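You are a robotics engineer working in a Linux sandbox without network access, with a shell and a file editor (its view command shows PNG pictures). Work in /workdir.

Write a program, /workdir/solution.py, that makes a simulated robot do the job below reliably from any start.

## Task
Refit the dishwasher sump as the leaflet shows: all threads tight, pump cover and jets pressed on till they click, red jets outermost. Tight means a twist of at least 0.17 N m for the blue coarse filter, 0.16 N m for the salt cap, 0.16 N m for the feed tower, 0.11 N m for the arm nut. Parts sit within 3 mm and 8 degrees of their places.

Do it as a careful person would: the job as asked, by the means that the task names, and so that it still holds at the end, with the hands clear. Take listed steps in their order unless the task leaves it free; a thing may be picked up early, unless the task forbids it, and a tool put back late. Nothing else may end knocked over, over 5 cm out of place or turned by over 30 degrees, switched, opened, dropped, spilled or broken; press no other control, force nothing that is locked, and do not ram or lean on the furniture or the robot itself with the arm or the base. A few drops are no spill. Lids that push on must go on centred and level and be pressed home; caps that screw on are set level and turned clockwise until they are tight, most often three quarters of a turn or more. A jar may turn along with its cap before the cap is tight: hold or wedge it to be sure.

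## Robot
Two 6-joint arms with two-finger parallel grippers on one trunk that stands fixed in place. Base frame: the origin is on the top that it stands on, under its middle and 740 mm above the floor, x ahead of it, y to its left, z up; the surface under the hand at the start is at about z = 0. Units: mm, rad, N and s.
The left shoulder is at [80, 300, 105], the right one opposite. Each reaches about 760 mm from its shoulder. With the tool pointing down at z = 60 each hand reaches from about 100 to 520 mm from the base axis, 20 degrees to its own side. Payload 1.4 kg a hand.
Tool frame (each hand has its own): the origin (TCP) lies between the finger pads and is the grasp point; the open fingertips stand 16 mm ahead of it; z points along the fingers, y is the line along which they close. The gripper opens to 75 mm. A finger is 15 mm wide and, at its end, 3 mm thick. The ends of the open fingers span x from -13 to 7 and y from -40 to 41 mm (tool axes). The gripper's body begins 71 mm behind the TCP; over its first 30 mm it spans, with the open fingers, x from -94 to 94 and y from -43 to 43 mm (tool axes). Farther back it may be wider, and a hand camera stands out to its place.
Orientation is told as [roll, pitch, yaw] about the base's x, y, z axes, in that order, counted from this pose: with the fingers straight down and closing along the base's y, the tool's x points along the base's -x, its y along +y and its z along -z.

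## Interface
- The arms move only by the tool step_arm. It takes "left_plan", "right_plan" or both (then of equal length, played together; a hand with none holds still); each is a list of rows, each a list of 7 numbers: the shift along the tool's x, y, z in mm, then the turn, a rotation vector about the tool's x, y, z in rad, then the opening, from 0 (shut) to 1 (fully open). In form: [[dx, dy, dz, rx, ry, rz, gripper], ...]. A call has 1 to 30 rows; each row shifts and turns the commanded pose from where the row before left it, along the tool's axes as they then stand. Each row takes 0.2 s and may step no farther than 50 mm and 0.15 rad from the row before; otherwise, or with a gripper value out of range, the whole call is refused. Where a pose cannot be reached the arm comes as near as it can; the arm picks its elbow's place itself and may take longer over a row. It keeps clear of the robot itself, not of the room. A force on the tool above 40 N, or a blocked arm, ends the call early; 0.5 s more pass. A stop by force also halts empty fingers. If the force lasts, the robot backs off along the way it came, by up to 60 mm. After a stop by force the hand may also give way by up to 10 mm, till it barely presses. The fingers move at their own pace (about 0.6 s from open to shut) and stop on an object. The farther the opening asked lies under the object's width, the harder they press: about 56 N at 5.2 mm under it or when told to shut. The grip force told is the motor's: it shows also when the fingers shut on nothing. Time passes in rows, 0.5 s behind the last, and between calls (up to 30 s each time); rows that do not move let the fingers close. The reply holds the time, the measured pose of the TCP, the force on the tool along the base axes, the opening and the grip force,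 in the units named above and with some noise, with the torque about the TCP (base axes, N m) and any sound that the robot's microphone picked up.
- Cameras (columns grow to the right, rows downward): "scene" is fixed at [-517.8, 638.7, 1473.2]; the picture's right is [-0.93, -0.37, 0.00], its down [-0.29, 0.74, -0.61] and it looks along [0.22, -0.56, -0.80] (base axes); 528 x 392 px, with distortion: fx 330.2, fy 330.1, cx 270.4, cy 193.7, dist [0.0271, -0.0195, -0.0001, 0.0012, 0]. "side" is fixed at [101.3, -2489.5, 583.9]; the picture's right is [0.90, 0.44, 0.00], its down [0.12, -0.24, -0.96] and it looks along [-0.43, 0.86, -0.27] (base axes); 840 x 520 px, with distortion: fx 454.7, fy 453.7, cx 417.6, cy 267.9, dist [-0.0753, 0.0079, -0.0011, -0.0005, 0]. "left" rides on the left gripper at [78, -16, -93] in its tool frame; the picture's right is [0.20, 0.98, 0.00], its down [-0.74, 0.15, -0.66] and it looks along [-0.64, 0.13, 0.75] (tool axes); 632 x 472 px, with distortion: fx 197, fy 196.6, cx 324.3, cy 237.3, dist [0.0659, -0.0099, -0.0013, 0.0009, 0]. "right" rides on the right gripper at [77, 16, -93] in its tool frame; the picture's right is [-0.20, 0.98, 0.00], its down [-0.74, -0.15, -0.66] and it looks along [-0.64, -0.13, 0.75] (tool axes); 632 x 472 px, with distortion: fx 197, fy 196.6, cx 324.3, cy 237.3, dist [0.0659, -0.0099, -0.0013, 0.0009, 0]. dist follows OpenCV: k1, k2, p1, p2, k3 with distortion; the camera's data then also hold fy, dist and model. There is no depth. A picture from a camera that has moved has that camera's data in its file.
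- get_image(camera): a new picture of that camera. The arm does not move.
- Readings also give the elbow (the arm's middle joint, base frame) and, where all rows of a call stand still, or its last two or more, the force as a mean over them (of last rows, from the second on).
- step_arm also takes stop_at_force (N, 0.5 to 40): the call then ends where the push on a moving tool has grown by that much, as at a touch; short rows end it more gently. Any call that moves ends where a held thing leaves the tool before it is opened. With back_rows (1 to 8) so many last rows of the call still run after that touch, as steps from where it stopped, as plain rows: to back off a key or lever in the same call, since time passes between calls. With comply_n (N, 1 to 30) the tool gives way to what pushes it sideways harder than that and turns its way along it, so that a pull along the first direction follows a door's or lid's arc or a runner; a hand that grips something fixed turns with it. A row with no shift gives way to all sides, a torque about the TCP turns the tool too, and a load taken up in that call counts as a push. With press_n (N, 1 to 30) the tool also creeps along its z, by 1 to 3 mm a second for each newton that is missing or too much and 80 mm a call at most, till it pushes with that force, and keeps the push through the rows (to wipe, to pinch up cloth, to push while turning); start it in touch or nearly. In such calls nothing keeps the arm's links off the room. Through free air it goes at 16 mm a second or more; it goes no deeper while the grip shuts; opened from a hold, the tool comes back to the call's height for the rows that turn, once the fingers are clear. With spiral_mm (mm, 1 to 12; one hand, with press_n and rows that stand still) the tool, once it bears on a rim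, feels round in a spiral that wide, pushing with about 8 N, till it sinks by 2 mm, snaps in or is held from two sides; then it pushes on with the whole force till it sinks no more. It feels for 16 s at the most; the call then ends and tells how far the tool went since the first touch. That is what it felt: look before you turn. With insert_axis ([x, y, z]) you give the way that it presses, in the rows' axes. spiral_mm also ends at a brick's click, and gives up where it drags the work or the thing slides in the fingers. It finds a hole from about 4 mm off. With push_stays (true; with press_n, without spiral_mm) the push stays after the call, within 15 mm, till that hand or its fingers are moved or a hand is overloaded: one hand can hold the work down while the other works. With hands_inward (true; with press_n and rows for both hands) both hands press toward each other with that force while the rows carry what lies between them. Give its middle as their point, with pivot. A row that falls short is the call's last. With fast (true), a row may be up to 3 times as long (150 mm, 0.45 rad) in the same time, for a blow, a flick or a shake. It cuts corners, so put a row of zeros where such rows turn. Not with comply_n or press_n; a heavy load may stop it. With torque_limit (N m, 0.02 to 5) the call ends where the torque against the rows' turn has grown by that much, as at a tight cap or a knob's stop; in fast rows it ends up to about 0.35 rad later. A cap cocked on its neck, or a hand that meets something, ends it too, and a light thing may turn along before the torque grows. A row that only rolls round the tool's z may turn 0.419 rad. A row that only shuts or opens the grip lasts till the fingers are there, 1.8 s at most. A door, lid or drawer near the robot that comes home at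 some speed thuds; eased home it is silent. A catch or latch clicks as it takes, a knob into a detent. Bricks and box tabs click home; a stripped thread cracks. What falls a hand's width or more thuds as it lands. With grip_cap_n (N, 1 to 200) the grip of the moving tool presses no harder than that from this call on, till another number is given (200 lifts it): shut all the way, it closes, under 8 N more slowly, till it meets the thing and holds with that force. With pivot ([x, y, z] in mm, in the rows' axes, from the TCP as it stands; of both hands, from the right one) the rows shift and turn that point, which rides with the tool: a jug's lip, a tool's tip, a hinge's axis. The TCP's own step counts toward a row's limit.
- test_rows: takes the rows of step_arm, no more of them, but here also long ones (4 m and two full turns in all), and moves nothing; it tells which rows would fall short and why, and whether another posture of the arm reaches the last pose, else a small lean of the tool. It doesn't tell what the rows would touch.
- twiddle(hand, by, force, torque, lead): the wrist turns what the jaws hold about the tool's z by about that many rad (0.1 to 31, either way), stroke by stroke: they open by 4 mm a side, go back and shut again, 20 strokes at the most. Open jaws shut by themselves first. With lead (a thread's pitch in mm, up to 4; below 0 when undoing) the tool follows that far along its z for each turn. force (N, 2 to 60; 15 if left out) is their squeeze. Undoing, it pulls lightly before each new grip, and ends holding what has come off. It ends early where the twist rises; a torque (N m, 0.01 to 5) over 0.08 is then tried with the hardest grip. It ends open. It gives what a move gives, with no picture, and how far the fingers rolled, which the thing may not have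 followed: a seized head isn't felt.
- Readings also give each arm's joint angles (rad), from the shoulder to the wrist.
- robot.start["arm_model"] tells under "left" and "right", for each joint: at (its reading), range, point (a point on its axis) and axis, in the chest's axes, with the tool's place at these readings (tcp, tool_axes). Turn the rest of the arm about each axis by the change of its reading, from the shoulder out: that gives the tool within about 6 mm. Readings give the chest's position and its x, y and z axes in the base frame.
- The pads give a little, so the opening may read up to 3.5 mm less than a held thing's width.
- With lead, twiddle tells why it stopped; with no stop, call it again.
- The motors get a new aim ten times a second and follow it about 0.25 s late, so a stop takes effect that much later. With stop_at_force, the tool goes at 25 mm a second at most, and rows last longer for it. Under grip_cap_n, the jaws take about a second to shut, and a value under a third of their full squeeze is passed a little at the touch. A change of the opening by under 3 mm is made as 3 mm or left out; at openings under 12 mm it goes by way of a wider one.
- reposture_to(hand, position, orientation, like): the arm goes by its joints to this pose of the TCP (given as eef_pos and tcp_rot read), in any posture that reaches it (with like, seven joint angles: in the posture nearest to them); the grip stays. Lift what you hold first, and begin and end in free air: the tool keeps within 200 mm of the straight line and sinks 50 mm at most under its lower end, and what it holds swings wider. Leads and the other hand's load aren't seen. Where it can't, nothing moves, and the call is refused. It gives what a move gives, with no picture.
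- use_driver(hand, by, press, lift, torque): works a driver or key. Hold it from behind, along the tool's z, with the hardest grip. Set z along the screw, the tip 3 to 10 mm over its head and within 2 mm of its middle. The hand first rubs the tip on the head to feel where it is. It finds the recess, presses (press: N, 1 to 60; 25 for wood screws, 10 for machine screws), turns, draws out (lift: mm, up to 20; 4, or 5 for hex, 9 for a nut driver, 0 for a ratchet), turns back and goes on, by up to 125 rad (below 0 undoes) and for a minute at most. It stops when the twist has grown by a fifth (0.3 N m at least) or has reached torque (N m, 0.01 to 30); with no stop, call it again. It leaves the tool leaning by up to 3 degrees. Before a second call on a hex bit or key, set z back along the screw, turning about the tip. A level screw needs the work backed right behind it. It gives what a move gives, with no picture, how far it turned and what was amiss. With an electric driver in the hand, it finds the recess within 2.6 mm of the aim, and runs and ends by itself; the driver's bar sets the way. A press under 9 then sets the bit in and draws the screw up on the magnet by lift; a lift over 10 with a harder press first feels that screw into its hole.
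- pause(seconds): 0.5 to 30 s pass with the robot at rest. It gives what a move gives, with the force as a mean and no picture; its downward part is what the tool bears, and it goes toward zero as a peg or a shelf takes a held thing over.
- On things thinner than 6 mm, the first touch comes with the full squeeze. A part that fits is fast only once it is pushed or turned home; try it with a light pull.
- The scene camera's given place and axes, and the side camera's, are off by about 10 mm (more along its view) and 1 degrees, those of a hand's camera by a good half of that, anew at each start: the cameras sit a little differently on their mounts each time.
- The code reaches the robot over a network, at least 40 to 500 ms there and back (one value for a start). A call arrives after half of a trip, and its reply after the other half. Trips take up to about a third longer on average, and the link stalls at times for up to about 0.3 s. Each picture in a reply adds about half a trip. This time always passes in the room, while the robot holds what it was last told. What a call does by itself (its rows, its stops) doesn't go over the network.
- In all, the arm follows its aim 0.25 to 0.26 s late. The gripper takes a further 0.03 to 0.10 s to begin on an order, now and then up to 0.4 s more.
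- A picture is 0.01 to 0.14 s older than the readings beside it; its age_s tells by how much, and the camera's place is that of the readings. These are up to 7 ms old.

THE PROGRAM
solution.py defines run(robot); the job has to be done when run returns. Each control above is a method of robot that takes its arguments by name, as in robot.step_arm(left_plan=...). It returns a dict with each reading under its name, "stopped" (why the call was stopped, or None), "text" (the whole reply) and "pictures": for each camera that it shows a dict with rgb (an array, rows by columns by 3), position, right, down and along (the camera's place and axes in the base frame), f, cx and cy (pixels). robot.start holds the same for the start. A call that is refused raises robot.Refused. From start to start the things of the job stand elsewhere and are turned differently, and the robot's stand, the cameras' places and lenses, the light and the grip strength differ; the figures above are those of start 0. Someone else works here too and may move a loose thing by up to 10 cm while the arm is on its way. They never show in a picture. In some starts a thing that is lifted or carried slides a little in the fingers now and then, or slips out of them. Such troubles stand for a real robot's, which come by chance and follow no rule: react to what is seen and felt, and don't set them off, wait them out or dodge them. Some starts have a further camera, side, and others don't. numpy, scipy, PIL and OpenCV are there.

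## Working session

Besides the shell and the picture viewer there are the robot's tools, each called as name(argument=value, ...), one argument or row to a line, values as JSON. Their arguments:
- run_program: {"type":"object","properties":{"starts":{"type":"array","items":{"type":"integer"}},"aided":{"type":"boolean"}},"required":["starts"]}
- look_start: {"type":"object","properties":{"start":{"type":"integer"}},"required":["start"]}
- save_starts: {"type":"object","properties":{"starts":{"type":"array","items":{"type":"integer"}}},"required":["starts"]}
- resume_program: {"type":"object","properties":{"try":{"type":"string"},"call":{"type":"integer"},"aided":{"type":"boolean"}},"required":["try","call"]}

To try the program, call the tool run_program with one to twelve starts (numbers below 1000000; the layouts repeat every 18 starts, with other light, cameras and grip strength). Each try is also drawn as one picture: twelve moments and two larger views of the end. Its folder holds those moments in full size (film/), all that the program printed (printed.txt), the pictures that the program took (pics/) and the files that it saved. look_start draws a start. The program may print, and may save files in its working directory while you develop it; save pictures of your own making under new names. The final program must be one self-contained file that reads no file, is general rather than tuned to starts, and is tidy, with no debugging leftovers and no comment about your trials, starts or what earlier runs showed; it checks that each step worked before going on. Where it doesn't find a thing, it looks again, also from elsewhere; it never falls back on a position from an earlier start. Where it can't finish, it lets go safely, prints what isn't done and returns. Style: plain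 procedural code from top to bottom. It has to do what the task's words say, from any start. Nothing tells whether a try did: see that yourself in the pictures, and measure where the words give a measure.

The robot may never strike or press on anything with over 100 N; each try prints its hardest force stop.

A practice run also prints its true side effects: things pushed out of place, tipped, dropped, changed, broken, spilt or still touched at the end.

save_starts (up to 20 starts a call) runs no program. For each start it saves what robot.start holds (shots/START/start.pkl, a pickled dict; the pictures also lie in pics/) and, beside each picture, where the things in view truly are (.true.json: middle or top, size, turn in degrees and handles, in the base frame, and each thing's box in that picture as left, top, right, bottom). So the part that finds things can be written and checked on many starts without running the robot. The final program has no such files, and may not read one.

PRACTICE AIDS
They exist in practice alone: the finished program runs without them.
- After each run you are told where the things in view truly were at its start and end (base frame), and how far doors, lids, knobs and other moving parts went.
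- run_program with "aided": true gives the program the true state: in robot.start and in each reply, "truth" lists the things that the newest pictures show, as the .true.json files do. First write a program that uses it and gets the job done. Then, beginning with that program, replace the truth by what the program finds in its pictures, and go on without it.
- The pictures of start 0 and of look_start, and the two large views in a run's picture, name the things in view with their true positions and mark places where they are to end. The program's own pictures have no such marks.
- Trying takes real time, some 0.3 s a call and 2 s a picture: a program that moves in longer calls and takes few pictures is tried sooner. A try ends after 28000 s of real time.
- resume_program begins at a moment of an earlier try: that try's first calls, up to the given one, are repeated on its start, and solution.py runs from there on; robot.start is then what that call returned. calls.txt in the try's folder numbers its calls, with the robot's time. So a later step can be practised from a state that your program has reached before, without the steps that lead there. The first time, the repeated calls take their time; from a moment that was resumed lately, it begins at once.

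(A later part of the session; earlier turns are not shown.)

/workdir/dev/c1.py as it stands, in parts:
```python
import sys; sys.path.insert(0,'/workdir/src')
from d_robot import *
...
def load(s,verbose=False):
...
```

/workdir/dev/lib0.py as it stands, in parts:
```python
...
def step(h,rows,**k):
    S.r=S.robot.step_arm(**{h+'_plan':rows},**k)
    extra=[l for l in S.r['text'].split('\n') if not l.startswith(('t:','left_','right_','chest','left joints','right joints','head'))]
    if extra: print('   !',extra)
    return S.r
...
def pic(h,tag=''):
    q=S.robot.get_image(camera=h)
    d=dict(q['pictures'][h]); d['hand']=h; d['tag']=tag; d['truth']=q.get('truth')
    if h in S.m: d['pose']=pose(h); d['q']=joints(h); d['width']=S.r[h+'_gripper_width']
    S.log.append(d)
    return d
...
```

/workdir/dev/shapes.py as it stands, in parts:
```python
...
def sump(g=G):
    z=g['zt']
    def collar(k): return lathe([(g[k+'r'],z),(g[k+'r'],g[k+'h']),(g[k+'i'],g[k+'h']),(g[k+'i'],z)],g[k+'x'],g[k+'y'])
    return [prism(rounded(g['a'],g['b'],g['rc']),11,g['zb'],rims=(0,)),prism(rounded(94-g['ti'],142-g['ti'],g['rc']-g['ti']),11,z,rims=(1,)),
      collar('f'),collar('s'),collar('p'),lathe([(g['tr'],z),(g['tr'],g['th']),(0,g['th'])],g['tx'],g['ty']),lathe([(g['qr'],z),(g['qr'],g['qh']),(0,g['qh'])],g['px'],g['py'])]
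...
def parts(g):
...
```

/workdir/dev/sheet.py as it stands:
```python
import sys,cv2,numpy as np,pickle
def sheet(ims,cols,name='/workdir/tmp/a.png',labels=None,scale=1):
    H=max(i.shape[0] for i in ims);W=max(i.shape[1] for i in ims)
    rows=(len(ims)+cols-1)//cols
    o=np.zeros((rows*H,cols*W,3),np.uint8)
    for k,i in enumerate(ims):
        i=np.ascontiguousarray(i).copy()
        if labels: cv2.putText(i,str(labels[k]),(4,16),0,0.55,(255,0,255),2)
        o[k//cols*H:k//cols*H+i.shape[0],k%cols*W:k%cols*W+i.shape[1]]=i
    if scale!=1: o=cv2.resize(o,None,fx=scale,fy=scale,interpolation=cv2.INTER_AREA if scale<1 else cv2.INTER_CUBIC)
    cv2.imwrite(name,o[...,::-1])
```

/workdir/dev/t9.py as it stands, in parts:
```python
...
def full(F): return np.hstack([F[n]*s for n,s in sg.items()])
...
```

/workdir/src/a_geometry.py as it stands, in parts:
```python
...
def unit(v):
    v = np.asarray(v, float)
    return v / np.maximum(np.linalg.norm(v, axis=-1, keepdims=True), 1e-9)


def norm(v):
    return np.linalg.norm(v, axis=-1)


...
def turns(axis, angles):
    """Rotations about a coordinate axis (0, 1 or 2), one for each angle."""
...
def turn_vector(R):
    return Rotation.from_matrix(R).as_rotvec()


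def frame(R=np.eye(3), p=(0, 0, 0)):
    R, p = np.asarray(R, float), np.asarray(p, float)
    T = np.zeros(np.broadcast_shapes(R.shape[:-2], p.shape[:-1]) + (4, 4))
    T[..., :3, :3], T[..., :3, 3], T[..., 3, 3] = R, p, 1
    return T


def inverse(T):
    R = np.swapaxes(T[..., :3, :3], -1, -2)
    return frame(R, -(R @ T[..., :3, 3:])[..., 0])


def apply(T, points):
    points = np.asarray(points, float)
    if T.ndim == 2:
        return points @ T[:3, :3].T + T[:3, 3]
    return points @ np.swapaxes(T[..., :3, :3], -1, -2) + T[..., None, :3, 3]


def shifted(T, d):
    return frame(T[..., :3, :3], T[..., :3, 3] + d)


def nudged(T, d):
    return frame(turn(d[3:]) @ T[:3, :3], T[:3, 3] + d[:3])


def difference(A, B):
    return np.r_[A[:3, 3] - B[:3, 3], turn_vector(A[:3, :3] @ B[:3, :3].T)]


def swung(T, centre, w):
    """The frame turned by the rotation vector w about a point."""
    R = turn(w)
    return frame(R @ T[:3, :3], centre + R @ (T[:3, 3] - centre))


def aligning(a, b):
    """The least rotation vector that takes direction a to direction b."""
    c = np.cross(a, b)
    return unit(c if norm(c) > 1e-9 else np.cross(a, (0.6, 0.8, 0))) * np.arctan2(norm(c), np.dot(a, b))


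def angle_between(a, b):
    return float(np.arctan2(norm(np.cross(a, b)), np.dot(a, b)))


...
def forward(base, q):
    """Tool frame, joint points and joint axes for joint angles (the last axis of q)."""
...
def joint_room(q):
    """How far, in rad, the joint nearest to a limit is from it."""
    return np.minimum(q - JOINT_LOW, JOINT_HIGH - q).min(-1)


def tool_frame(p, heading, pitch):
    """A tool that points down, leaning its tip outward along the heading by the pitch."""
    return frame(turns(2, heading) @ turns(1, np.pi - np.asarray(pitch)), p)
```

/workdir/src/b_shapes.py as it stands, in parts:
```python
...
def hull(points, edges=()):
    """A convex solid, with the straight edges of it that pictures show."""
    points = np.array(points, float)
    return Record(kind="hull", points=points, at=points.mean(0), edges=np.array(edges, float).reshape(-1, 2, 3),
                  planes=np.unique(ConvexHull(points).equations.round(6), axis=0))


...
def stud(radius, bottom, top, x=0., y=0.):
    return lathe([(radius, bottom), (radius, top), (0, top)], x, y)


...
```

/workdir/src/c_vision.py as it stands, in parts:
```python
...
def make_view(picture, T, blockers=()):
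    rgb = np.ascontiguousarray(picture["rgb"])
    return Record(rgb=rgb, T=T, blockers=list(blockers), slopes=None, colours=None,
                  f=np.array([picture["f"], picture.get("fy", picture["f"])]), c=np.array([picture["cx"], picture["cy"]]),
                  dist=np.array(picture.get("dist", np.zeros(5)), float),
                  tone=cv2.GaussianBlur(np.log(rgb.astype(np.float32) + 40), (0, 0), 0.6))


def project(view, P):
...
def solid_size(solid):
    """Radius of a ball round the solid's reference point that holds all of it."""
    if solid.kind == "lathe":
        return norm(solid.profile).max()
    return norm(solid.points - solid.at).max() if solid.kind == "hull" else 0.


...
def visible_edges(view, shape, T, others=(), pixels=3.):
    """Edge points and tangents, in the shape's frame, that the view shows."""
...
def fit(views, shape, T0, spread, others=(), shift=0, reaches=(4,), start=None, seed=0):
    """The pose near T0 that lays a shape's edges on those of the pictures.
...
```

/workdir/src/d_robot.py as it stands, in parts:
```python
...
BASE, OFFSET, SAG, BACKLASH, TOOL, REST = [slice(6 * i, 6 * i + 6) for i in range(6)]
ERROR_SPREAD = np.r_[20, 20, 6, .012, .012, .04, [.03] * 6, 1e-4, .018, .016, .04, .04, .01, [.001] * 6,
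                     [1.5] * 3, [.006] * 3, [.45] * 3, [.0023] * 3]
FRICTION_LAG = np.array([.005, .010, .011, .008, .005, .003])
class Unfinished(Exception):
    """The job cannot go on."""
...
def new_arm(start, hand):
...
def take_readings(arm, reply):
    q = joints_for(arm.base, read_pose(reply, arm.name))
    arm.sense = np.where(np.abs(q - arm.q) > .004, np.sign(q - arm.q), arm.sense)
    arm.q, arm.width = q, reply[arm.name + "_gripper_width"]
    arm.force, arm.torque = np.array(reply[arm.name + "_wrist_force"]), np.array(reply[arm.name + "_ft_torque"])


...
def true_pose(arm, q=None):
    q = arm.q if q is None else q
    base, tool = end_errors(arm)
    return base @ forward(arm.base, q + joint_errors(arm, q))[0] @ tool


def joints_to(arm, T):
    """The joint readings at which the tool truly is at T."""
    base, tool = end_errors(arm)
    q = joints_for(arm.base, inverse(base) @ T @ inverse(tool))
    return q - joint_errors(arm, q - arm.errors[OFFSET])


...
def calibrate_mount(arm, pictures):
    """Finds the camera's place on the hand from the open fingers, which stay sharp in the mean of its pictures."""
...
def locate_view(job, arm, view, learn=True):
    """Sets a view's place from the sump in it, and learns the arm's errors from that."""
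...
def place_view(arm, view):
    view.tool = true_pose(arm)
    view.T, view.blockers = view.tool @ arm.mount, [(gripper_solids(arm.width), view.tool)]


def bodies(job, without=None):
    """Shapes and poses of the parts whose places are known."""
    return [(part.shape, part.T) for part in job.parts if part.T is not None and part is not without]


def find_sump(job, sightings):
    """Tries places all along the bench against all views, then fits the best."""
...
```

```bash
cd /workdir/src; sed -i 's/ERROR_SPREAD = np.r_\[20, 20, 6, .012, .012, .04, \[.03\] \* 6,/ERROR_SPREAD = np.r_[20, 20, 6, .012, .012, .04, [.03] * 3, [.045] * 3,/' d_robot.py
cat > e_room.py <<'E'
from d_robot import *

# ---------------------------------------------------------------- keeping clear

BOARD = box((-190, -420, -5), (106, 420, BOARD_TOP))
PEG = stud(14, BOARD_TOP, 21, -147, 235)
LEAFLET = hull([(x, y, z) for y in (-275, 275) for x, z in ((124, 0), (314, 265), (400, 265), (400, 0))])
TOWEL = box((-190, -700, 0), (130, -505, 85))
POSTS = [stud(60, 0, 60), stud(30, 0, 900), stud(55, 0, 150, 60, 300), stud(55, 0, 150, 60, -300)]


def fixtures(job):
    return [(SUMP + [BOARD, PEG, LEAFLET, TOWEL], job.sump), (POSTS, np.eye(4))]


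def solid_distance(solid, P):
    """A lower bound on the distance of points from a solid whose hollows are filled; below 0 inside."""
    if solid.kind == "hull":
        return (P @ solid.planes[:, :3].T + solid.planes[:, 3]).max(-1)
    r, z = np.hypot(P[:, 0] - solid.at[0], P[:, 1] - solid.at[1]), P[:, 2]
    return np.min([np.maximum(r - max(r0, r1), np.maximum(z0 - z, z - z1))
                   for (r0, z0), (r1, z1) in zip(solid.profile, solid.profile[1:]) if z1 > z0], 0)


def clearance(P, radii, obstacles, floor=True):
    """For each set of balls, its least distance from the obstacles, told up to 25 mm."""
    flat, radii = P.reshape(-1, 3), np.broadcast_to(radii, P.shape[:-1]).ravel()
    least = np.minimum(flat[:, 2] - radii, 25) if floor else np.full(len(flat), 25.)
    order = np.argsort(flat[:, 1])
    across = flat[order, 1]
    for shape, T in obstacles:
        for solid in shape:
            corners = apply(T, outline_points([solid]))
            low, high = corners.min(0) - 25 - radii.max(), corners.max(0) + 25 + radii.max()
            near = order[np.searchsorted(across, low[1]):np.searchsorted(across, high[1])]
            near = near[((flat[near] > low) & (flat[near] < high)).all(1)]
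            distance = solid_distance(solid, (flat[near] - T[:3, 3]) @ T[:3, :3])
            least[near] = np.minimum(least[near], distance - radii[near])
    return least.reshape(P.shape[:-1]).min(-1)


def outline_points(shape, count=12):
    """Points whose convex hull is about that of the shape."""
    ring = turns(2, np.arange(count) * 2 * np.pi / count)[:, :, 0]
    return np.vstack([s.points if s.kind == "hull" else
                      np.vstack([s.at + r * ring + z * UP for r, z in s.profile if r > 0]) for s in shape])


def hand_balls(arm, width):
    """Balls, in the tool frame, that stand for the fingers, the gripper's body, the camera and the wrist."""
    balls = []
    for z, back, thick in [(15.5, -5, 2.6), (9, -9, 3.6), (2, -15, 4.8), (-6, -21, 6), (-15, -29, 7.5), (-27, -41, 13),
                           (-40, -54, 18.5), (-54, -70, 24.5)]:
        for x in np.linspace(7.5, back, 2 + int((7.5 - back) / 16)):
            balls += [(x, side * (width / 2 + y), z, 0.02 * (15.5 - z)) for side in (1, -1) for y in (0, thick)]
    half = max(43, width / 2 + 25) - 8
    balls += [(x, y, -71 if x < -50 else -68, 11) for x in np.linspace(-86, 0, 6) for y in np.linspace(-half, half, 5)]
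    balls += [(x, -16 * arm.side + y, z, 13) for x, z in ((85, -85), (65, -104), (92, -106), (35, -115)) for y in (-13, 13)]
    balls += [(-44, 0, z, 40) for z in (-105, -140, -175, -210)]
    balls = np.array(balls)
    return balls[:, :3], balls[:, 3]


def self_clearance(arm, q, T):
    """Distance of the camera and the fingers from the hand's own upper arm and forearm."""
    points = forward(arm.base, q)[1]
    P = apply(T, [(85, -16 * arm.side, -95), (0, 0, -10), (-20, 0, -70)])
    least = []
    for k in (1, 2):
        a, d = points[..., k, None, :], (points[..., k + 1, :] - points[..., k, :])[..., None, :]
        t = (((P - a) * d).sum(-1) / (d * d).sum(-1)).clip(0, 1)
        least.append(norm(P - a - t[..., None] * d).min(-1) - 70)
    return np.minimum(*least)


def ease(arm, T):
    """How far tool poses are from the arm's limits, in rad; below 0 where it cannot take them."""
    q = joints_to(arm, T)
    return np.minimum(joint_room(q), self_clearance(arm, q, T) / 100)
E
cat > f_motion.py <<'E'
from e_room import *

# ---------------------------------------------------------------- moving


def call(job, method, **arguments):
    reply = getattr(job.robot, method)(**arguments)
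    for arm in job.arms.values():
        take_readings(arm, reply)
    return reply


def send(job, arm, aims, **options):
    """Plays commanded joint angles as rows, and returns the last reply."""
    for first in range(0, len(aims), 30):
        chunk = np.vstack([arm.aim, aims[first:first + 30]])
        poses = forward(arm.base, chunk)[0]
        steps = inverse(poses[:-1]) @ poses[1:]
        rows = np.c_[steps[:, :3, 3], turn_vector(steps[:, :3, :3]), np.full(len(steps), arm.opening / 75)]
        reply = call(job, "step_arm", **{arm.name + "_plan": rows.round(6).tolist()}, **options)
        arm.aim = chunk[-1]
        reply["short"] = "out of reach" in reply["text"] or "would meet" in reply["text"]
        if reply["stopped"] or reply["short"] or "press_n" in options:
            arm.aim, arm.aim_checks = arm.q, 0
            break
    return reply


def in_steps(arm, qs, pace):
    """Cuts a path of joint angles into rows of about even length."""
    fine = np.vstack([np.linspace(a, b, 12)[:-1] for a, b in zip(qs, qs[1:])] + [qs[-1]])
    poses = forward(arm.base, fine)[0]
    steps = inverse(poses[:-1]) @ poses[1:]
    effort = np.r_[0, np.cumsum(np.maximum(norm(steps[:, :3, 3]), 350 * norm(turn_vector(steps[:, :3, :3]))) + 1e-6)]
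    at = np.linspace(0, effort[-1], int(effort[-1] / pace) + 2)
    return np.stack([np.interp(at, effort, fine[:, j]) for j in range(6)], 1)


def follow(job, arm, qs, pace=36, **options):
    """Moves through joint readings, leading each joint by its friction lag, and corrects what it holds for the command."""
    path = in_steps(arm, [arm.q, *qs], pace)
    lead = FRICTION_LAG * np.tanh(np.diff(path, axis=0) * min(len(path) - 1, 4) / 0.005)
    aims = in_steps(arm, [arm.aim, path[1] + lead[0]], 42)[1:]
    reply = send(job, arm, np.vstack([aims, (path[1:] + lead)[1:]]), **options)
    if not (reply["stopped"] or reply["short"] or "press_n" in options):
        arm.aim_checks += 1
        arm.aim = arm.aim + (arm.q - path[-1]).clip(-.06, .06) * max(1 / arm.aim_checks, 0.35)
    return reply


def line(arm, A, B):
    """Joint readings along the straight way between two tool poses."""
    d = difference(B, A)
    count = int(max(norm(d[:3]) / 15, norm(d[3:]) / 0.08)) + 1
    return list(joints_to(arm, np.array([nudged(A, d * (i + 1) / count) for i in range(count)])))


def glide(job, arm, T, pace=20, **options):
    return follow(job, arm, line(arm, true_pose(arm), T), pace, **options)


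def settle(job, arm, T, point, tolerance, tries=4):
    """Corrects the pose until a point of the tool frame is within the tolerance, sideways, of where T has it."""
    for _ in range(tries):
        now = true_pose(arm)
        miss = (apply(now, point) - apply(T, point)) * (1, 1, 0.4)
        if norm(miss) < tolerance and norm(difference(now, T)[3:]) < 0.03:
            break
        glide(job, arm, T)


def set_grip(job, arm, opening, force=200):
    arm.opening = float(np.clip(opening, 0, 75))
    send(job, arm, [arm.aim] * 2, grip_cap_n=force)


def take_picture(job, arm):
    return job.robot.get_image(camera=arm.name)["pictures"][arm.name]


def look(job, arm):
    view = make_view(take_picture(job, arm), np.eye(4))
    locate_view(job, arm, view)
    return view


def polar_pose(arm, bearing, radius, height, pitch):
    """A pose round the arm's base; bearings, in degrees, count away from the other arm."""
    heading = np.radians(bearing) * arm.side
    return tool_frame(arm.base + (radius * np.cos(heading), radius * np.sin(heading), height), heading, np.radians(pitch))


SURVEY = [(0, 280, 240, 20), (-40, 280, 240, 20), (-65, 200, 185, 5), (-15, 160, 175, 5), (40, 160, 175, 5), (45, 280, 240, 20)]


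def survey(job):
    """Looks over the bench with both hands, and from that learns their cameras' places and their errors."""
    shots = []
    for arm in job.arms.values():
        for place in SURVEY:
            follow(job, arm, [joints_to(arm, polar_pose(arm, *place))])
            shots.append((arm, arm.q, arm.sense, take_picture(job, arm)))
        calibrate_mount(arm, [(picture, forward(arm.base, q)[0]) for a, q, _, picture in shots if a is arm])
    views = [make_view(picture, np.eye(4)) for *_, picture in shots]

    def at_shot(i):
        arm, arm.q, arm.sense, _ = shots[i]
        return arm

    for i, view in enumerate(views):
        place_view(at_shot(i), view)
    if find_sump(job, [(None, v) for v in views]) is None:
        raise Unfinished("the sump was not found")
    for i in sorted(range(len(views)), key=lambda i: -len(visible_edges(views[i], SUMP, job.sump)[0])):
        locate_view(job, at_shot(i), views[i])
    for i, view in enumerate(views):
        locate_view(job, at_shot(i), view, learn=False)
    return views
E
cat > ../dev/dbg.py <<'E'
import sys; sys.path.insert(0,'/workdir/src')
from f_motion import *
import pickle,time,os
np.set_printoptions(precision=1,suppress=True,linewidth=200)
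class Spy:
    """wraps robot: logs every call to log.txt"""
    def __init__(s,robot): s.r=robot; s.start=robot.start; s.Refused=robot.Refused; s.n=0; s.truth={}; s.note_truth(robot.start); s.f=open('log.txt','w'); s.pics=0; s.t=robot.start.get('t',0)
    def note_truth(s,r):
        for t in r.get('truth') or []:
            if 'tilt' in t and t['size'][0]<300: s.truth[t['name']+(str(round(t['centre'][0]/15))+','+str(round(t['centre'][1]/15)) if 'jet' in t['name'] else '')]=t
    def say(s,*a): print(*a,file=s.f,flush=True)
    def __getattr__(s,m):
        def f(**k):
            r=getattr(s.r,m)(**k); s.n+=1; s.note_truth(r); s.t=r.get('t',s.t)
            if m=='get_image': s.pics+=1
            else:
                ex=[l for l in r['text'].split('\n') if not l.startswith(('t:','left_','right_','chest','left joints','right joints','head'))]
                if ex: s.say('  !',s.n,'t',s.t,' | '.join(ex))
            return r
        return f
def overlay(view,items,P,size,n=300):
    eye=view.T[:3,3]; d=np.asarray(P,float)-eye; D=norm(d); d/=D
    u=unit(np.cross(d,UP)); w=np.cross(d,u); gg=(np.mgrid[0:n,0:n]-n/2)*size/n
    uv=project(view,P+gg[1][...,None]*u+gg[0][...,None]*w).astype(np.float32)
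    im=cv2.remap(view.rgb,uv[...,0],uv[...,1],cv2.INTER_CUBIC)
    for k,(s,T) in enumerate(items):
        for q in apply(T,visible_edges(view,s,T,[o for j,o in enumerate(items) if j!=k])[0])-eye:
            if q@d>10: cv2.circle(im,tuple(((np.array([q@u,q@w])/(q@d)*D*n/size+n/2)*16).astype(int).clip(-99999,99999).tolist()),13,(255,0,255),-1,cv2.LINE_AA,4)
    return im
def sheet(ims,cols,name='/workdir/tmp/a.png',labels=None):
    H=max(i.shape[0] for i in ims);W=max(i.shape[1] for i in ims); o=np.zeros(((len(ims)+cols-1)//cols*H,cols*W,3),np.uint8)
    for k,i in enumerate(ims):
        i=np.ascontiguousarray(i).copy()
        if labels: cv2.putText(i,str(labels[k]),(4,14),0,0.45,(0,0,0),3); cv2.putText(i,str(labels[k]),(4,14),0,0.45,(255,255,0),1)
        o[k//cols*H:k//cols*H+i.shape[0],k%cols*W:k%cols*W+i.shape[1]]=i
    cv2.imwrite(name,o[...,::-1])
E
cat > ../dev/exp1.py <<'E'
from dbg import *
NAMES={'sieve':'flat sieve','strainer':'salt strainer','impeller':'pump impeller','fine filter':'fine filter','pump cover':'pump cover','salt cap':'salt cap','coarse filter':'blue coarse filter','tower':'feed tower','ring':'yellow bearing ring','spray arm':'spray arm','nut':'arm nut'}
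# radius, tip floor, pad z, seat xy, final foot z, rim z, hand
SPEC={'sieve':(29.7,4.5,11,FILTER_SEAT,34.8,49.6,'left'),'strainer':(18.1,15.5,11,SALT_SEAT,34.8,47.8,'right'),'impeller':(7,15,11,PUMP_SEAT,34.8,52.5,'right'),
 'fine filter':(22.8,22,5,FILTER_SEAT,34.8,50.5,'left'),'pump cover':(25.4,10,5,PUMP_SEAT,34.8,61.8,'right'),'salt cap':(26,8,5,SALT_SEAT,34.8,59.7,'right'),
 'coarse filter':(24.8,37,9,FILTER_SEAT,36,76.8,'left'),'tower':(15.2,36,5,TOWER_SEAT,34.8,47.5,'left'),'ring':(16.1,1.5,11,TOWER_SEAT,97.1,138.8,'left'),
 'spray arm':(23.1,2.5,9,TOWER_SEAT,106,138.8,'right'),'nut':(15,3,9,TOWER_SEAT,124.2,138.8,'left'),'jet':(7.7,2,11,None,0,0,'right')}
def grasp(kind,g):
    r,tip,pz=SPEC[kind][:3]; pad=np.array([1-(11-pz)*.4,0,pz]); down=np.array([np.sin(g),0,np.cos(g)])
    h=tip+max((np.array(c)-pad)@down for c in ((7.5,0,15.5),(-5,0,15.5)))
    G=tool_frame((0,0,h),0,g); return shifted(G,-G[:3,:3]@pad)
def begin(robot):
    spy=Spy(robot)
    if 'arm_model' in robot.start:
        job=Record(robot=spy,parts=[],arms={h:new_arm(robot.start,h) for h in ('left','right')}); survey(job)
        su=spy.truth['dishwasher sump']['centre']; job.offset=job.sump[:3,3]-[su[0],su[1],0]
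        for k,t in spy.truth.items():
            kind='jet' if 'jet' in k else ([a for a,b in NAMES.items() if b==k]+[None])[0]
            if kind: job.parts.append(Record(name=kind,kind=kind,shape=SHAPES[kind],T=frame(turns(2,np.radians(t['yaw'])),np.array([*t['centre'][:2],t['foot_top_z'][0]])+job.offset)))
        keep(job)
    else:
        job=pickle.load(open(open('/workdir/tmp/resume.txt').read().strip(),'rb')); job.robot=spy; spy.n=job.n
    job.ims=[]; job.labels=[]
    return job
def keep(job):
    d=dict(job.__dict__); d['n']=job.robot.n; d.pop('robot'); d.pop('ims',0); pickle.dump(Record(**d),open(f'job{job.robot.n}.pkl','wb')); job.robot.say('KEEP',job.robot.n)
def snap(job,view,part,label,T=None):
    T=part.T if T is None else T
    job.ims.append(overlay(view,[(part.shape,T),(SUMP,job.sump)],apply(T,(0,0,outline_points(part.shape)[:,2].max()/2)),max(70,2.6*solid_size(part.shape[0])))); job.labels.append(label); sheet(job.ims,5,'sheet.png',job.labels)
def rel(job,T,goal): return np.r_[T[:3,3]-goal[:3,3]].round(1),round(np.degrees(angle_between(T[:3,2],goal[:3,2])),1)
def hub(arm,T,z=230):
    d=T[:3,3]-arm.base; return polar_pose(arm,np.degrees(np.arctan2(d[1],d[0]))*arm.side,280,z,25)
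def choose(job,arm,part,goal,rise,stroke=0):
    best=None; psi=np.arange(36)*np.pi/18; Z=frame(turns(2,psi))
    for g in np.radians(np.arange(0,61,5)):
        G=grasp(part.kind,g); A=part.T@(Z[[0,18]] if part.kind=='spray arm' else Z)@G; B=goal@Z@G
        P,rad=hand_balls(arm,min(75,2*SPEC[part.kind][0]+14)); ob=fixtures(job)+bodies(job,part)
        def m(T,up,soft):
            return np.minimum(np.minimum(ease(arm,T),ease(arm,shifted(T,up*UP))),.3)-.03*np.abs(joints_to(arm,T)[:,4:]).sum(1)+np.minimum(clearance(apply(T,P),rad,ob)-1,0)*.1
        a=m(A,40,0); b=m(B,rise,0)
        if stroke: b=np.minimum(b,np.minimum(np.roll(b,stroke),np.roll(b,-stroke)))
        v=min(a.max(),b.max())-.1*g
        if best is None or v>best[0]: best=(v,g,G,A[a.argmax()],B[b.argmax()],a.max(),b.max())
    job.robot.say(part.name,'pitch',round(np.degrees(best[1])),np.round(best[5:],2).tolist()); return best[2:5]
def inhand(job,arm,part,view,sp=2.):
    T0=view.tool@arm.held; f=fit([view],part.shape,T0,[sp,sp,sp,.05,.05,.05],reaches=(6,3)); arm.held=inverse(view.tool)@f.T; return f
def pick(job,part,goal,rim,stroke=0,hand=None,force=200):
    say=job.robot.say; arm=job.arms[hand or SPEC[part.kind][6]]; r=SPEC[part.kind][0]
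    G,A,B=choose(job,arm,part,goal,rim-goal[2,3]+8,stroke); arm.opening=75
    follow(job,arm,[joints_to(arm,T) for T in (hub(arm,true_pose(arm)),hub(arm,A),shifted(A,40*UP))])
    v=look(job,arm); f=fit([v],part.shape,part.T,[5,5,2,.01,.01,.05],bodies(job,part),shift=10,reaches=(5,3)); say(' look',rel(job,f.T,part.T),round(f.score,2))
    A=shifted(A,f.T[:3,3]-part.T[:3,3]); part.T=f.T; arm.opening=min(75,2*r+14)
    glide(job,arm,A,10); settle(job,arm,A,np.zeros(3),1.5,2); say(' at',difference(true_pose(arm),A)[:3],arm.force)
    held0=inverse(true_pose(arm))@part.T
    set_grip(job,arm,0,force); say(' width',arm.width,2*r,arm.force); arm.held=held0; part.T=None
    glide(job,arm,shifted(A,40*UP)); v=look(job,arm); f=inhand(job,arm,part,v,3); say(' held',rel(job,arm.held,held0),round(f.score,2),'y',arm.held[1,3].round(1),arm.held[1,2].round(3),'F',arm.force); snap(job,v,part,part.name+' held',f.T)
    return arm,B@inverse(G)
def hover(job,arm,part,goal,rim):
    say=job.robot.say
    def tool(z):
        P=frame(goal[:3,:3],[*goal[:2,3],z]); T=P@inverse(frame(arm.held[:3,:3]@turns(2,spin),arm.held[:3,3])); return T
    yv=arm.held[:3,:3].T@EY; spin=np.arctan2(-yv[0],yv[1])
    T=tool(rim+8); follow(job,arm,[joints_to(arm,X) for X in (hub(arm,true_pose(arm)),hub(arm,T),shifted(T,12*UP)-0)][:2]+[joints_to(arm,T)])
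    v=look(job,arm); h0=arm.held; f=inhand(job,arm,part,v); say(' hover',rel(job,f.T,goal),round(f.score,2),'slid',rel(job,arm.held,h0)); snap(job,v,part,part.name+' hover',f.T)
    T=tool(rim+4); glide(job,arm,T); settle(job,arm,T,arm.held[:3,3],1.,4); say(' settled',rel(job,true_pose(arm)@arm.held,goal))
def now(job,arm,goal): return rel(job,true_pose(arm)@arm.held,goal),arm.force,arm.torque.round(2).tolist(),arm.width
def press(job,arm,n,rows=5,**k):
    return send(job,arm,[arm.aim]*rows,press_n=n,insert_axis=(true_pose(arm)[:3,:3].T@-UP).round(4).tolist(),**k)
def release(job,arm,part,goal):
    say=job.robot.say; T=true_pose(arm); part.T=T@arm.held; arm.held=None
    set_grip(job,arm,arm.width+10); glide(job,arm,shifted(T,25*UP)); arm.opening=75; X=true_pose(arm); follow(job,arm,[joints_to(arm,nudged(X,difference(hub(arm,X),X)*.25))]); v=look(job,arm)
    f=fit([v],part.shape,part.T,[3,3,3,.05,.05,.05],bodies(job,part)+[(SUMP,job.sump)],reaches=(6,3)); part.T=f.T; say(' left',rel(job,f.T,goal),round(f.score,2),job.robot.truth.get(NAMES.get(part.kind))); snap(job,v,part,part.name+' left')
def park(job,arm): follow(job,arm,[joints_to(arm,T) for T in (hub(arm,true_pose(arm)),polar_pose(arm,45,280,240,20))])
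def goal_of(job,kind): s=SPEC[kind]; return shifted(job.sump,[*s[3],s[4]]),s[5]
def get(job,kind): return [p for p in job.parts if p.kind==kind][0]
E
cat > ../solution.py <<'E'
import sys; sys.path.insert(0,'/workdir/dev')
from exp1 import *
def run(robot):
    job=begin(robot); say=job.robot.say
    for kind in ('sieve','fine filter','strainer','impeller','pump cover'):
        part=get(job,kind); goal,rim=goal_of(job,kind)
        arm,goal=pick(job,part,goal,rim); hover(job,arm,part,goal,rim); keep(job)
        press(job,arm,12,spiral_mm=5); say(' spiral',*now(job,arm,goal))
        if kind=='pump cover':
            for n in (15,20,25,30): press(job,arm,n,10); say(' press',n,*now(job,arm,goal))
        release(job,arm,part,goal)
        if kind in('fine filter',): park(job,arm)
        keep(job)
E
```

```text
(no output)
```

run_program(
  starts=[8],
  aided=true,
)

```text
start 8: the program ran to its end; ended at 226 s after 118 calls; force stops 0; side effects: none; picture: runs/008_start8/film.png
truly, at the start (base frame, mm): pump impeller middle [154.0, 20.0, 14.0], turned 127.0 degrees; flat sieve middle [433.0, 195.0, 19.0], turned -90.0 degrees; fine filter middle [473.0, 318.0, 32.0], turned 30.0 degrees; salt strainer middle [373.0, -219.0, 24.0], turned 87.0 degrees; yellow bearing ring middle [253.0, 195.0, 26.0], turned -90.0 degrees; spray arm middle [166.0, -316.0, 13.0], turned -99.0 degrees; pump cover middle [248.0, -25.0, 28.0], turned 87.0 degrees; blue coarse filter middle [343.0, 351.0, 37.0], turned 170.0 degrees; salt cap middle [326.0, -355.0, 27.0], turned 180.0 degrees; feed tower middle [333.0, 215.0, 63.0], turned -90.0 degrees; arm nut middle [194.0, 211.0, 10.0], turned -159.0 degrees; red jet middle [428.0, -210.0,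 20.0], turned 145.0 degrees; green jet middle [485.0, -388.0, 20.0], turned 116.0 degrees; red jet middle [483.0, -324.0, 20.0], turned 36.0 degrees; dishwasher sump middle [400.0, -40.0, 32.0], turned -90.0 degrees; beige work board middle [358.0, -40.0, 11.0], turned -90.0 degrees
truly, at the end (base frame, mm): pump impeller middle [349.0, -92.0, 49.0], turned 100.0 degrees; flat sieve middle [383.0, 43.0, 43.0], turned -131.0 degrees; fine filter middle [383.0, 42.0, 56.0], turned -11.0 degrees; salt strainer middle [437.0, -140.0, 48.0], turned 91.0 degrees; yellow bearing ring middle [253.0, 195.0, 26.0], turned -90.0 degrees; spray arm middle [166.0, -316.0, 13.0], turned -99.0 degrees; pump cover middle [349.0, -92.0, 52.0], turned 72.0 degrees; blue coarse filter middle [343.0, 351.0, 37.0], turned 170.0 degrees; salt cap middle [326.0, -355.0, 27.0], turned -180.0 degrees; feed tower middle [333.0, 215.0, 63.0], turned -90.0 degrees; arm nut middle [194.0, 211.0, 10.0], turned -159.0 degrees; red jet middle [428.0, -210.0, 20.0], turned 145.0 degrees; green jet middle [292.0, -242.0, 20.0], turned -139.0 degrees; beige work board middle [358.0, -40.0, 11.0], turned -90.0 degrees; dishwasher sump middle [401.0, -40.0, 32.0], turned -90.0 degrees; sump leaflet middle [628.0, -85.0, 133.0], turned -90.0 degrees
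```

```bash
cd /workdir/runs/008_start8; cut -c1-330 log.txt
```

```text
KEEP 24
sieve pitch 10 [0.29, 0.3]
 look (array([-0.6,  0.8,  1.3]), np.float64(0.1)) 0.68
 at [ 0.1 -1.4  0.6] [-0.1 -0.3  1.8]
 width 57.8 59.4 [0.7 0.6 2.7]
 held (array([-0.5, -1.7, -1.9]), np.float64(0.3)) 0.63 y -0.2 -0.004 F [-1.   0.9 -2.3]
 hover (array([ 1.9,  1.8, 22.8]), np.float64(0.4)) 0.64 slid (array([ 0. , -0.2, -0.2]), np.float64(0.3))
 settled (array([-0.7,  0.6, 18.4]), np.float64(0.3))
KEEP 35
  ! 36 t 54.6 the left tool went since the first touch: [-2.7, 2.8, -16.1] | stopped in row 5 (left hand): it sank and bears again, or is held from two sides; the commanded pose is now the measured one
 spiral (array([0.8, 0.9, 0.8]), np.float64(1.9)) [0.4 0.  0.1] [0.0, -0.06, -0.01] 57.8
 left (array([-0.1,  1. ,  0.8]), np.float64(0.5)) 0.65 {'name': 'flat sieve', 'centre': [382.0, 43.0, 43.0], 'size': [104.0, 104.0, 16.0], 'yaw': -131.0, 'tilt': 0, 'foot_top_z': [35.0, 51.0]}
KEEP 40
fine filter pitch 15 [0.3, 0.3]
 look (array([-0.1,  0.2,  1.4]), np.float64(0.8)) 0.65
 at [0.5 0.4 3.1] [ 0.  -0.9  0.6]
 width 44.5 45.6 [ 0.3 -0.6  2.7]
 held (array([-0.8,  0.2,  0.6]), np.float64(0.9)) 0.62 y -0.1 -0.002 F [ 0.4 -0.3 -0.8]
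 hover (array([ 1.9,  0.6, 25.1]), np.float64(0.3)) 0.61 slid (array([ 0.1, -0.1, -0.1]), np.float64(0.4))
 settled (array([ 0. ,  0.6, 20. ]), np.float64(0.1))
KEEP 53
  ! 54 t 93.5 the left tool went since the first touch: [-0.7, -0.8, 0.0]
 spiral (array([-0.2, -1.9, -0.4]), np.float64(1.4)) [ 0.7  1.9 10.9] [-0.09, 0.09, -0.04] 44.5
 left (array([-1.7,  1. ,  1.5]), np.float64(0.5)) 0.62 {'name': 'fine filter', 'centre': [382.0, 42.0, 56.0], 'size': [46.0, 46.0, 42.0], 'yaw': -11.0, 'tilt': 0, 'foot_top_z': [35.0, 77.0]}
KEEP 59
strainer pitch 10 [0.3, 0.3]
 look (array([-0.3, -0.6,  0.5]), np.float64(0.1)) 0.79
 at [-1.3  1.3  0. ] [-1.1  0.   0.6]
 width 34.6 36.2 [-1.  -0.1 -0.1]
 held (array([-0.1,  2. ,  0.7]), np.float64(0.0)) 0.66 y 0.3 0.002 F [-1.9  0.2 -2.2]
 hover (array([-1.6,  3. , 20.4]), np.float64(0.1)) 0.64 slid (array([ 0., -0., -0.]), np.float64(0.0))
 settled (array([-0.4,  0.5, 18. ]), np.float64(0.1))
KEEP 74
  ! 75 t 136.4 the right tool went since the first touch: [-0.4, 0.5, -0.2]
 spiral (array([0.9, 3.1, 0.9]), np.float64(2.3)) [-1.5 -1.6  9. ] [0.07, 0.04, 0.03] 34.6
 left (array([1. , 0.4, 0.6]), np.float64(0.8)) 0.75 {'name': 'salt strainer', 'centre': [437.0, -140.0, 48.0], 'size': [36.0, 36.0, 25.0], 'yaw': 91.0, 'tilt': 0, 'foot_top_z': [35.0, 60.0]}
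KEEP 79
impeller pitch 10 [0.3, 0.3]
 look (array([-1.1,  0.2, -0.9]), np.float64(0.3)) 0.67
 at [-1.6  0.2  0. ] [-0.1  0.8  0.2]
 width 12.6 14 [0.2 0.  0.7]
 held (array([-0.5,  2. , -0.6]), np.float64(1.6)) 0.62 y 0.3 0.002 F [-0.5  0.4 -3. ]
 hover (array([-1.1,  1.9, 30.9]), np.float64(0.6)) 0.6 slid (array([0.1, 0. , 0. ]), np.float64(0.2))
 settled (array([-0.6, -0.5, 21.9]), np.float64(0.4))
KEEP 91
  ! 92 t 174.3 the right tool went since the first touch: [-0.7, 0.5, -0.2]
 spiral (array([-1.1,  2.6, -0.9]), np.float64(0.8)) [-2.6 -4.5  9. ] [0.07, 0.1, 0.03] 12.6
 left (array([ 0. ,  0.5, -0.3]), np.float64(1.2)) 0.77 {'name': 'pump impeller', 'centre': [348.0, -92.0, 49.0], 'size': [34.0, 34.0, 27.0], 'yaw': 100.0, 'tilt': 0, 'foot_top_z': [35.0, 62.0]}
KEEP 96
pump cover pitch 10 [0.3, 0.3]
 look (array([-0.9, -0.3,  0.4]), np.float64(0.0)) 0.71
 at [-1.5  0.9 -0.8] [0.  1.2 1.1]
 width 49.1 50.8 [-0.6 -0.8  0.9]
 held (array([-0.3,  2.4, -0.5]), np.float64(0.9)) 0.75 y 0.4 -0.01 F [-1.  -0.4 -1.6]
 hover (array([ 0.2,  3.9, 39. ]), np.float64(0.8)) 0.75 slid (array([ 0. ,  0. , -0.1]), np.float64(0.1))
 settled (array([-0.4,  0.1, 30.6]), np.float64(0.1))
KEEP 109
  ! 110 t 212.5 the right tool went since the first touch: [-0.4, -1.0, -0.1]
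 spiral (array([0.1, 0.6, 1.8]), np.float64(3.3)) [ 1.7  1.9 10. ] [-0.05, 0.08, -0.03] 49.1
 press 15 (array([0.7, 0.5, 1. ]), np.float64(4.1)) [-0.1  0.5 14.4] [-0.04, 0.18, 0.01] 49.1
  ! 112 t 217.6 heard: snap
 press 20 (array([ 1.5,  1.3, -0.5]), np.float64(5.0)) [-1.2  0.2 19.4] [0.0, 0.16, -0.06] 48.9
 press 25 (array([ 2. ,  1.2, -0.9]), np.float64(5.9)) [-2.3 -0.4 24.5] [-0.1, 0.09, -0.04] 48.9
 press 30 (array([ 0.4,  0.1, -6. ]), np.float64(6.1)) [-4.3 -2.4 28.6] [-0.04, 0.05, -0.01] 48.9
 left (array([ 0.4,  0.7, -0.1]), np.float64(5.2)) 0.4 {'name': 'pump cover', 'centre': [349.0, -92.0, 52.0], 'size': [51.0, 51.0, 33.0], 'yaw': 72.0, 'tilt': 0, 'foot_top_z': [35.0, 68.0]}
KEEP 118
```

View /workdir/runs/008_start8/sheet.png

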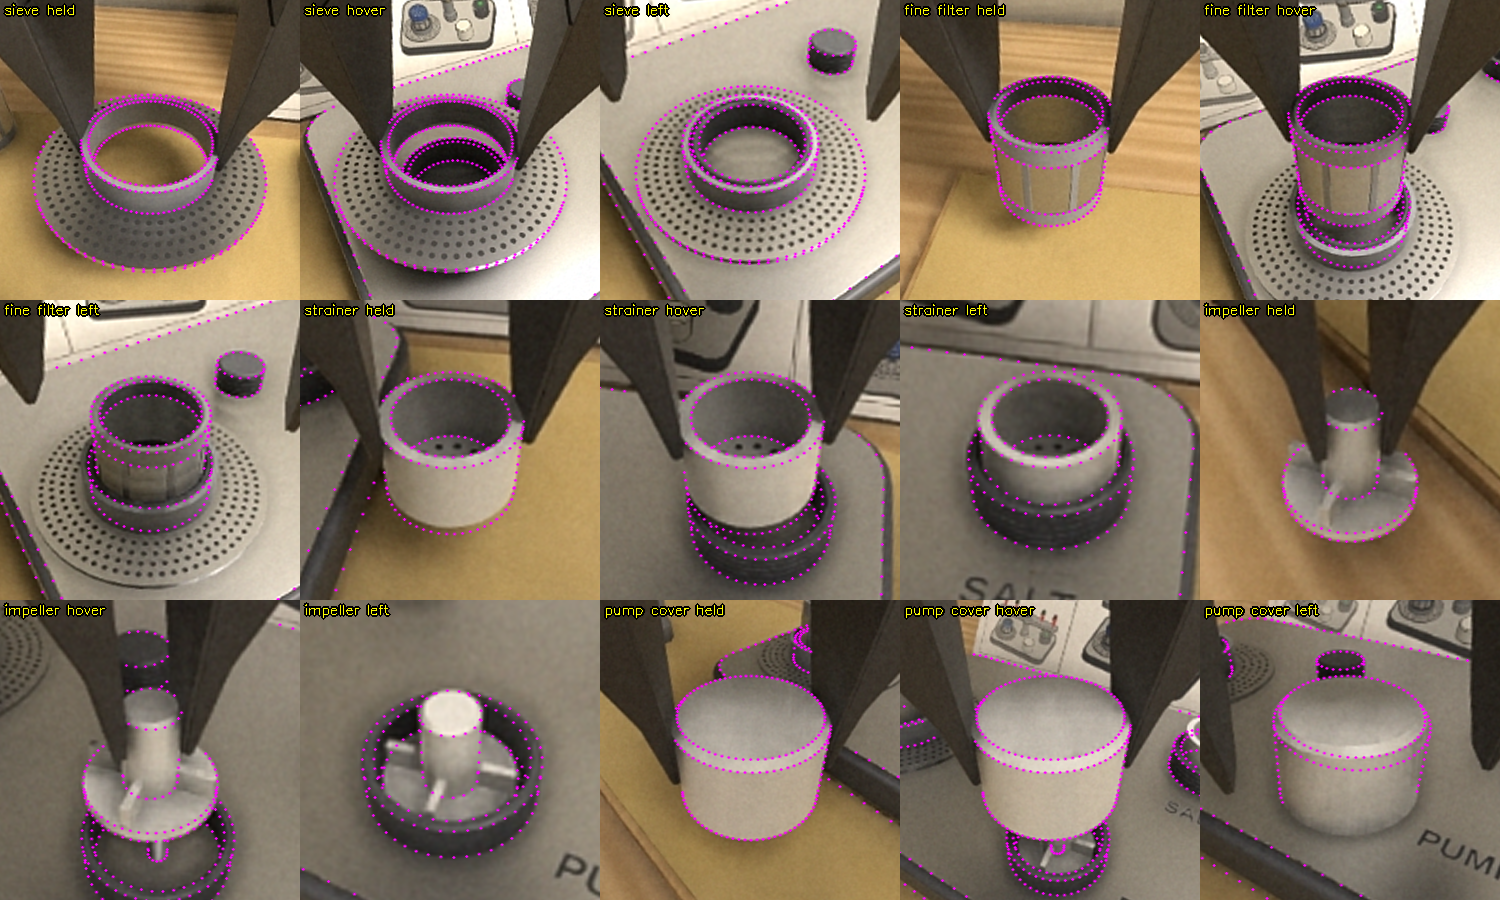

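```bash
cd /workdir/dev; cat >> exp1.py <<'E'
KP=np.array([80,80,80,10,10,10.])
def push_offsets(arm,q,point,force,torque=np.zeros(3)):
    T,P,A=forward(arm.base,q); return (np.cross(A,apply(T,point)-P)@force/1000+A@torque)/KP
def lagtorque(arm):
    T,P,A=forward(arm.base,arm.q); J=np.c_[np.cross(A,apply(T,arm.held[:3,3])-P)/1000,A]
    return np.linalg.solve(J,KP*(arm.aim-arm.q))
def resync(job,arm):
    pass
def strokes(job,arm,part,goal,n,half=40,step=10,down=5,force=200,stop=None):
    say=job.robot.say; c=goal[:3,3]
    T0=true_pose(arm); T0=swung(T0,apply(T0,arm.held[:3,3]),aligning((T0@arm.held)[:3,2],UP)); T0=shifted(T0,(c-apply(T0,arm.held[:3,3]))*(1,1,0)); a0=0; total=0; w=arm.width
    for k in range(n):
        for a in np.arange(a0-step,-half-1,-step):
            z=(true_pose(arm)@arm.held)[2,3]; T0=shifted(T0,UP*(z-(T0@arm.held)[2,3]))
            q=joints_to(arm,swung(T0,c,UP*np.radians(a))); q0=joints_to(arm,swung(T0,c,UP*np.radians(a+step)))
            aim=q+FRICTION_LAG*np.tanh((q-q0)/.005)+push_offsets(arm,q,arm.held[:3,3],-down*UP)
            r=send(job,arm,in_steps(arm,[arm.aim,aim],36)[1:]); total+=step
            d=np.degrees(turn_vector(true_pose(arm)[:3,:3]@T0[:3,:3].T)[2])
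            tz=arm.torque[2]+np.cross(true_pose(arm)[:3,3]-c,arm.force)[2]/1000
            say('  ',total,'a',a,round(d,1),rel(job,true_pose(arm)@arm.held,goal)[0],'F',arm.force,'tz %.2f'%tz,'lag %.2f'%lagtorque(arm)[5],arm.width)
            if 'crack' in r['text'] or (stop and tz>stop): return
        T=swung(T0,c,UP*np.radians(-half)); follow(job,arm,[joints_to(arm,T)])
        set_grip(job,arm,w+10)
        follow(job,arm,[joints_to(arm,swung(T0,c,UP*np.radians(a))) for a in np.arange(-half+10,half+1,10)]); a0=half
        set_grip(job,arm,0,force); say(' regrip',arm.width,arm.force)
E
echo /workdir/runs/008_start8/job118.pkl > /workdir/tmp/resume.txt
cat > ../solution.py <<'E'
import sys; sys.path.insert(0,'/workdir/dev')
from exp1 import *
def run(robot):
    job=begin(robot); say=job.robot.say
    for kind in ('salt cap',):
        part=get(job,kind); goal,rim=goal_of(job,kind)
        arm,goal=pick(job,part,goal,rim,stroke=4); hover(job,arm,part,goal,rim); keep(job)
        press(job,arm,9,spiral_mm=4); say(' spiral',*now(job,arm,goal))
        glide(job,arm,true_pose(arm)); say(' relaxed',*now(job,arm,goal)); keep(job)
        strokes(job,arm,part,goal,8,step=20)
        release(job,arm,part,goal)
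E
```

```text
(no output)
```

resume_program(
  try="008_start8",
  call=118,
  aided=true,
)

```text
start 8: the program ran to its end; ended at 390 s after 104 calls; force stops 0; side effects: none; picture: runs/009_start8/film.png
truly, at the start (base frame, mm): pump impeller middle [154.0, 20.0, 14.0], turned 127.0 degrees; flat sieve middle [433.0, 195.0, 19.0], turned -90.0 degrees; fine filter middle [473.0, 318.0, 32.0], turned 30.0 degrees; salt strainer middle [373.0, -219.0, 24.0], turned 87.0 degrees; yellow bearing ring middle [253.0, 195.0, 26.0], turned -90.0 degrees; spray arm middle [166.0, -316.0, 13.0], turned -99.0 degrees; pump cover middle [248.0, -25.0, 28.0], turned 87.0 degrees; blue coarse filter middle [343.0, 351.0, 37.0], turned 170.0 degrees; salt cap middle [326.0, -355.0, 27.0], turned 180.0 degrees; feed tower middle [333.0, 215.0, 63.0], turned -90.0 degrees; arm nut middle [194.0, 211.0, 10.0], turned -159.0 degrees; red jet middle [428.0, -210.0, 20.0], turned 145.0 degrees; green jet middle [485.0, -388.0, 20.0], turned 116.0 degrees; red jet middle [483.0, -324.0, 20.0], turned 36.0 degrees; dishwasher sump middle [400.0, -40.0, 32.0], turned -90.0 degrees; beige work board middle [358.0, -40.0, 11.0], turned -90.0 degrees
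truly, at the end (base frame, mm): pump impeller middle [349.0, -91.0, 49.0], turned 99.0 degrees; flat sieve middle [385.0, 42.0, 43.0], turned -131.0 degrees; fine filter middle [386.0, 42.0, 56.0], turned -11.0 degrees; salt strainer middle [436.0, -140.0, 48.0], turned 90.0 degrees; yellow bearing ring middle [254.0, 195.0, 26.0], turned -90.0 degrees; spray arm middle [166.0, -316.0, 13.0], turned -99.0 degrees; pump cover middle [349.0, -91.0, 52.0], turned 71.0 degrees; blue coarse filter middle [344.0, 351.0, 37.0], turned 170.0 degrees; salt cap middle [436.0, -140.0, 56.0], turned 36.0 degrees; feed tower middle [334.0, 215.0, 63.0], turned -90.0 degrees; arm nut middle [194.0, 211.0, 10.0], turned -159.0 degrees; red jet middle [429.0, -210.0, 20.0], turned 145.0 degrees; dishwasher sump middle [402.0, -40.0, 32.0], turned -91.0 degrees; beige work board middle [359.0, -40.0, 11.0], turned -90.0 degrees; sump leaflet middle [628.0, -85.0, 133.0], turned -90.0 degrees; trap bend stand middle [331.0, -280.0, -229.0], turned -90.0 degrees
```

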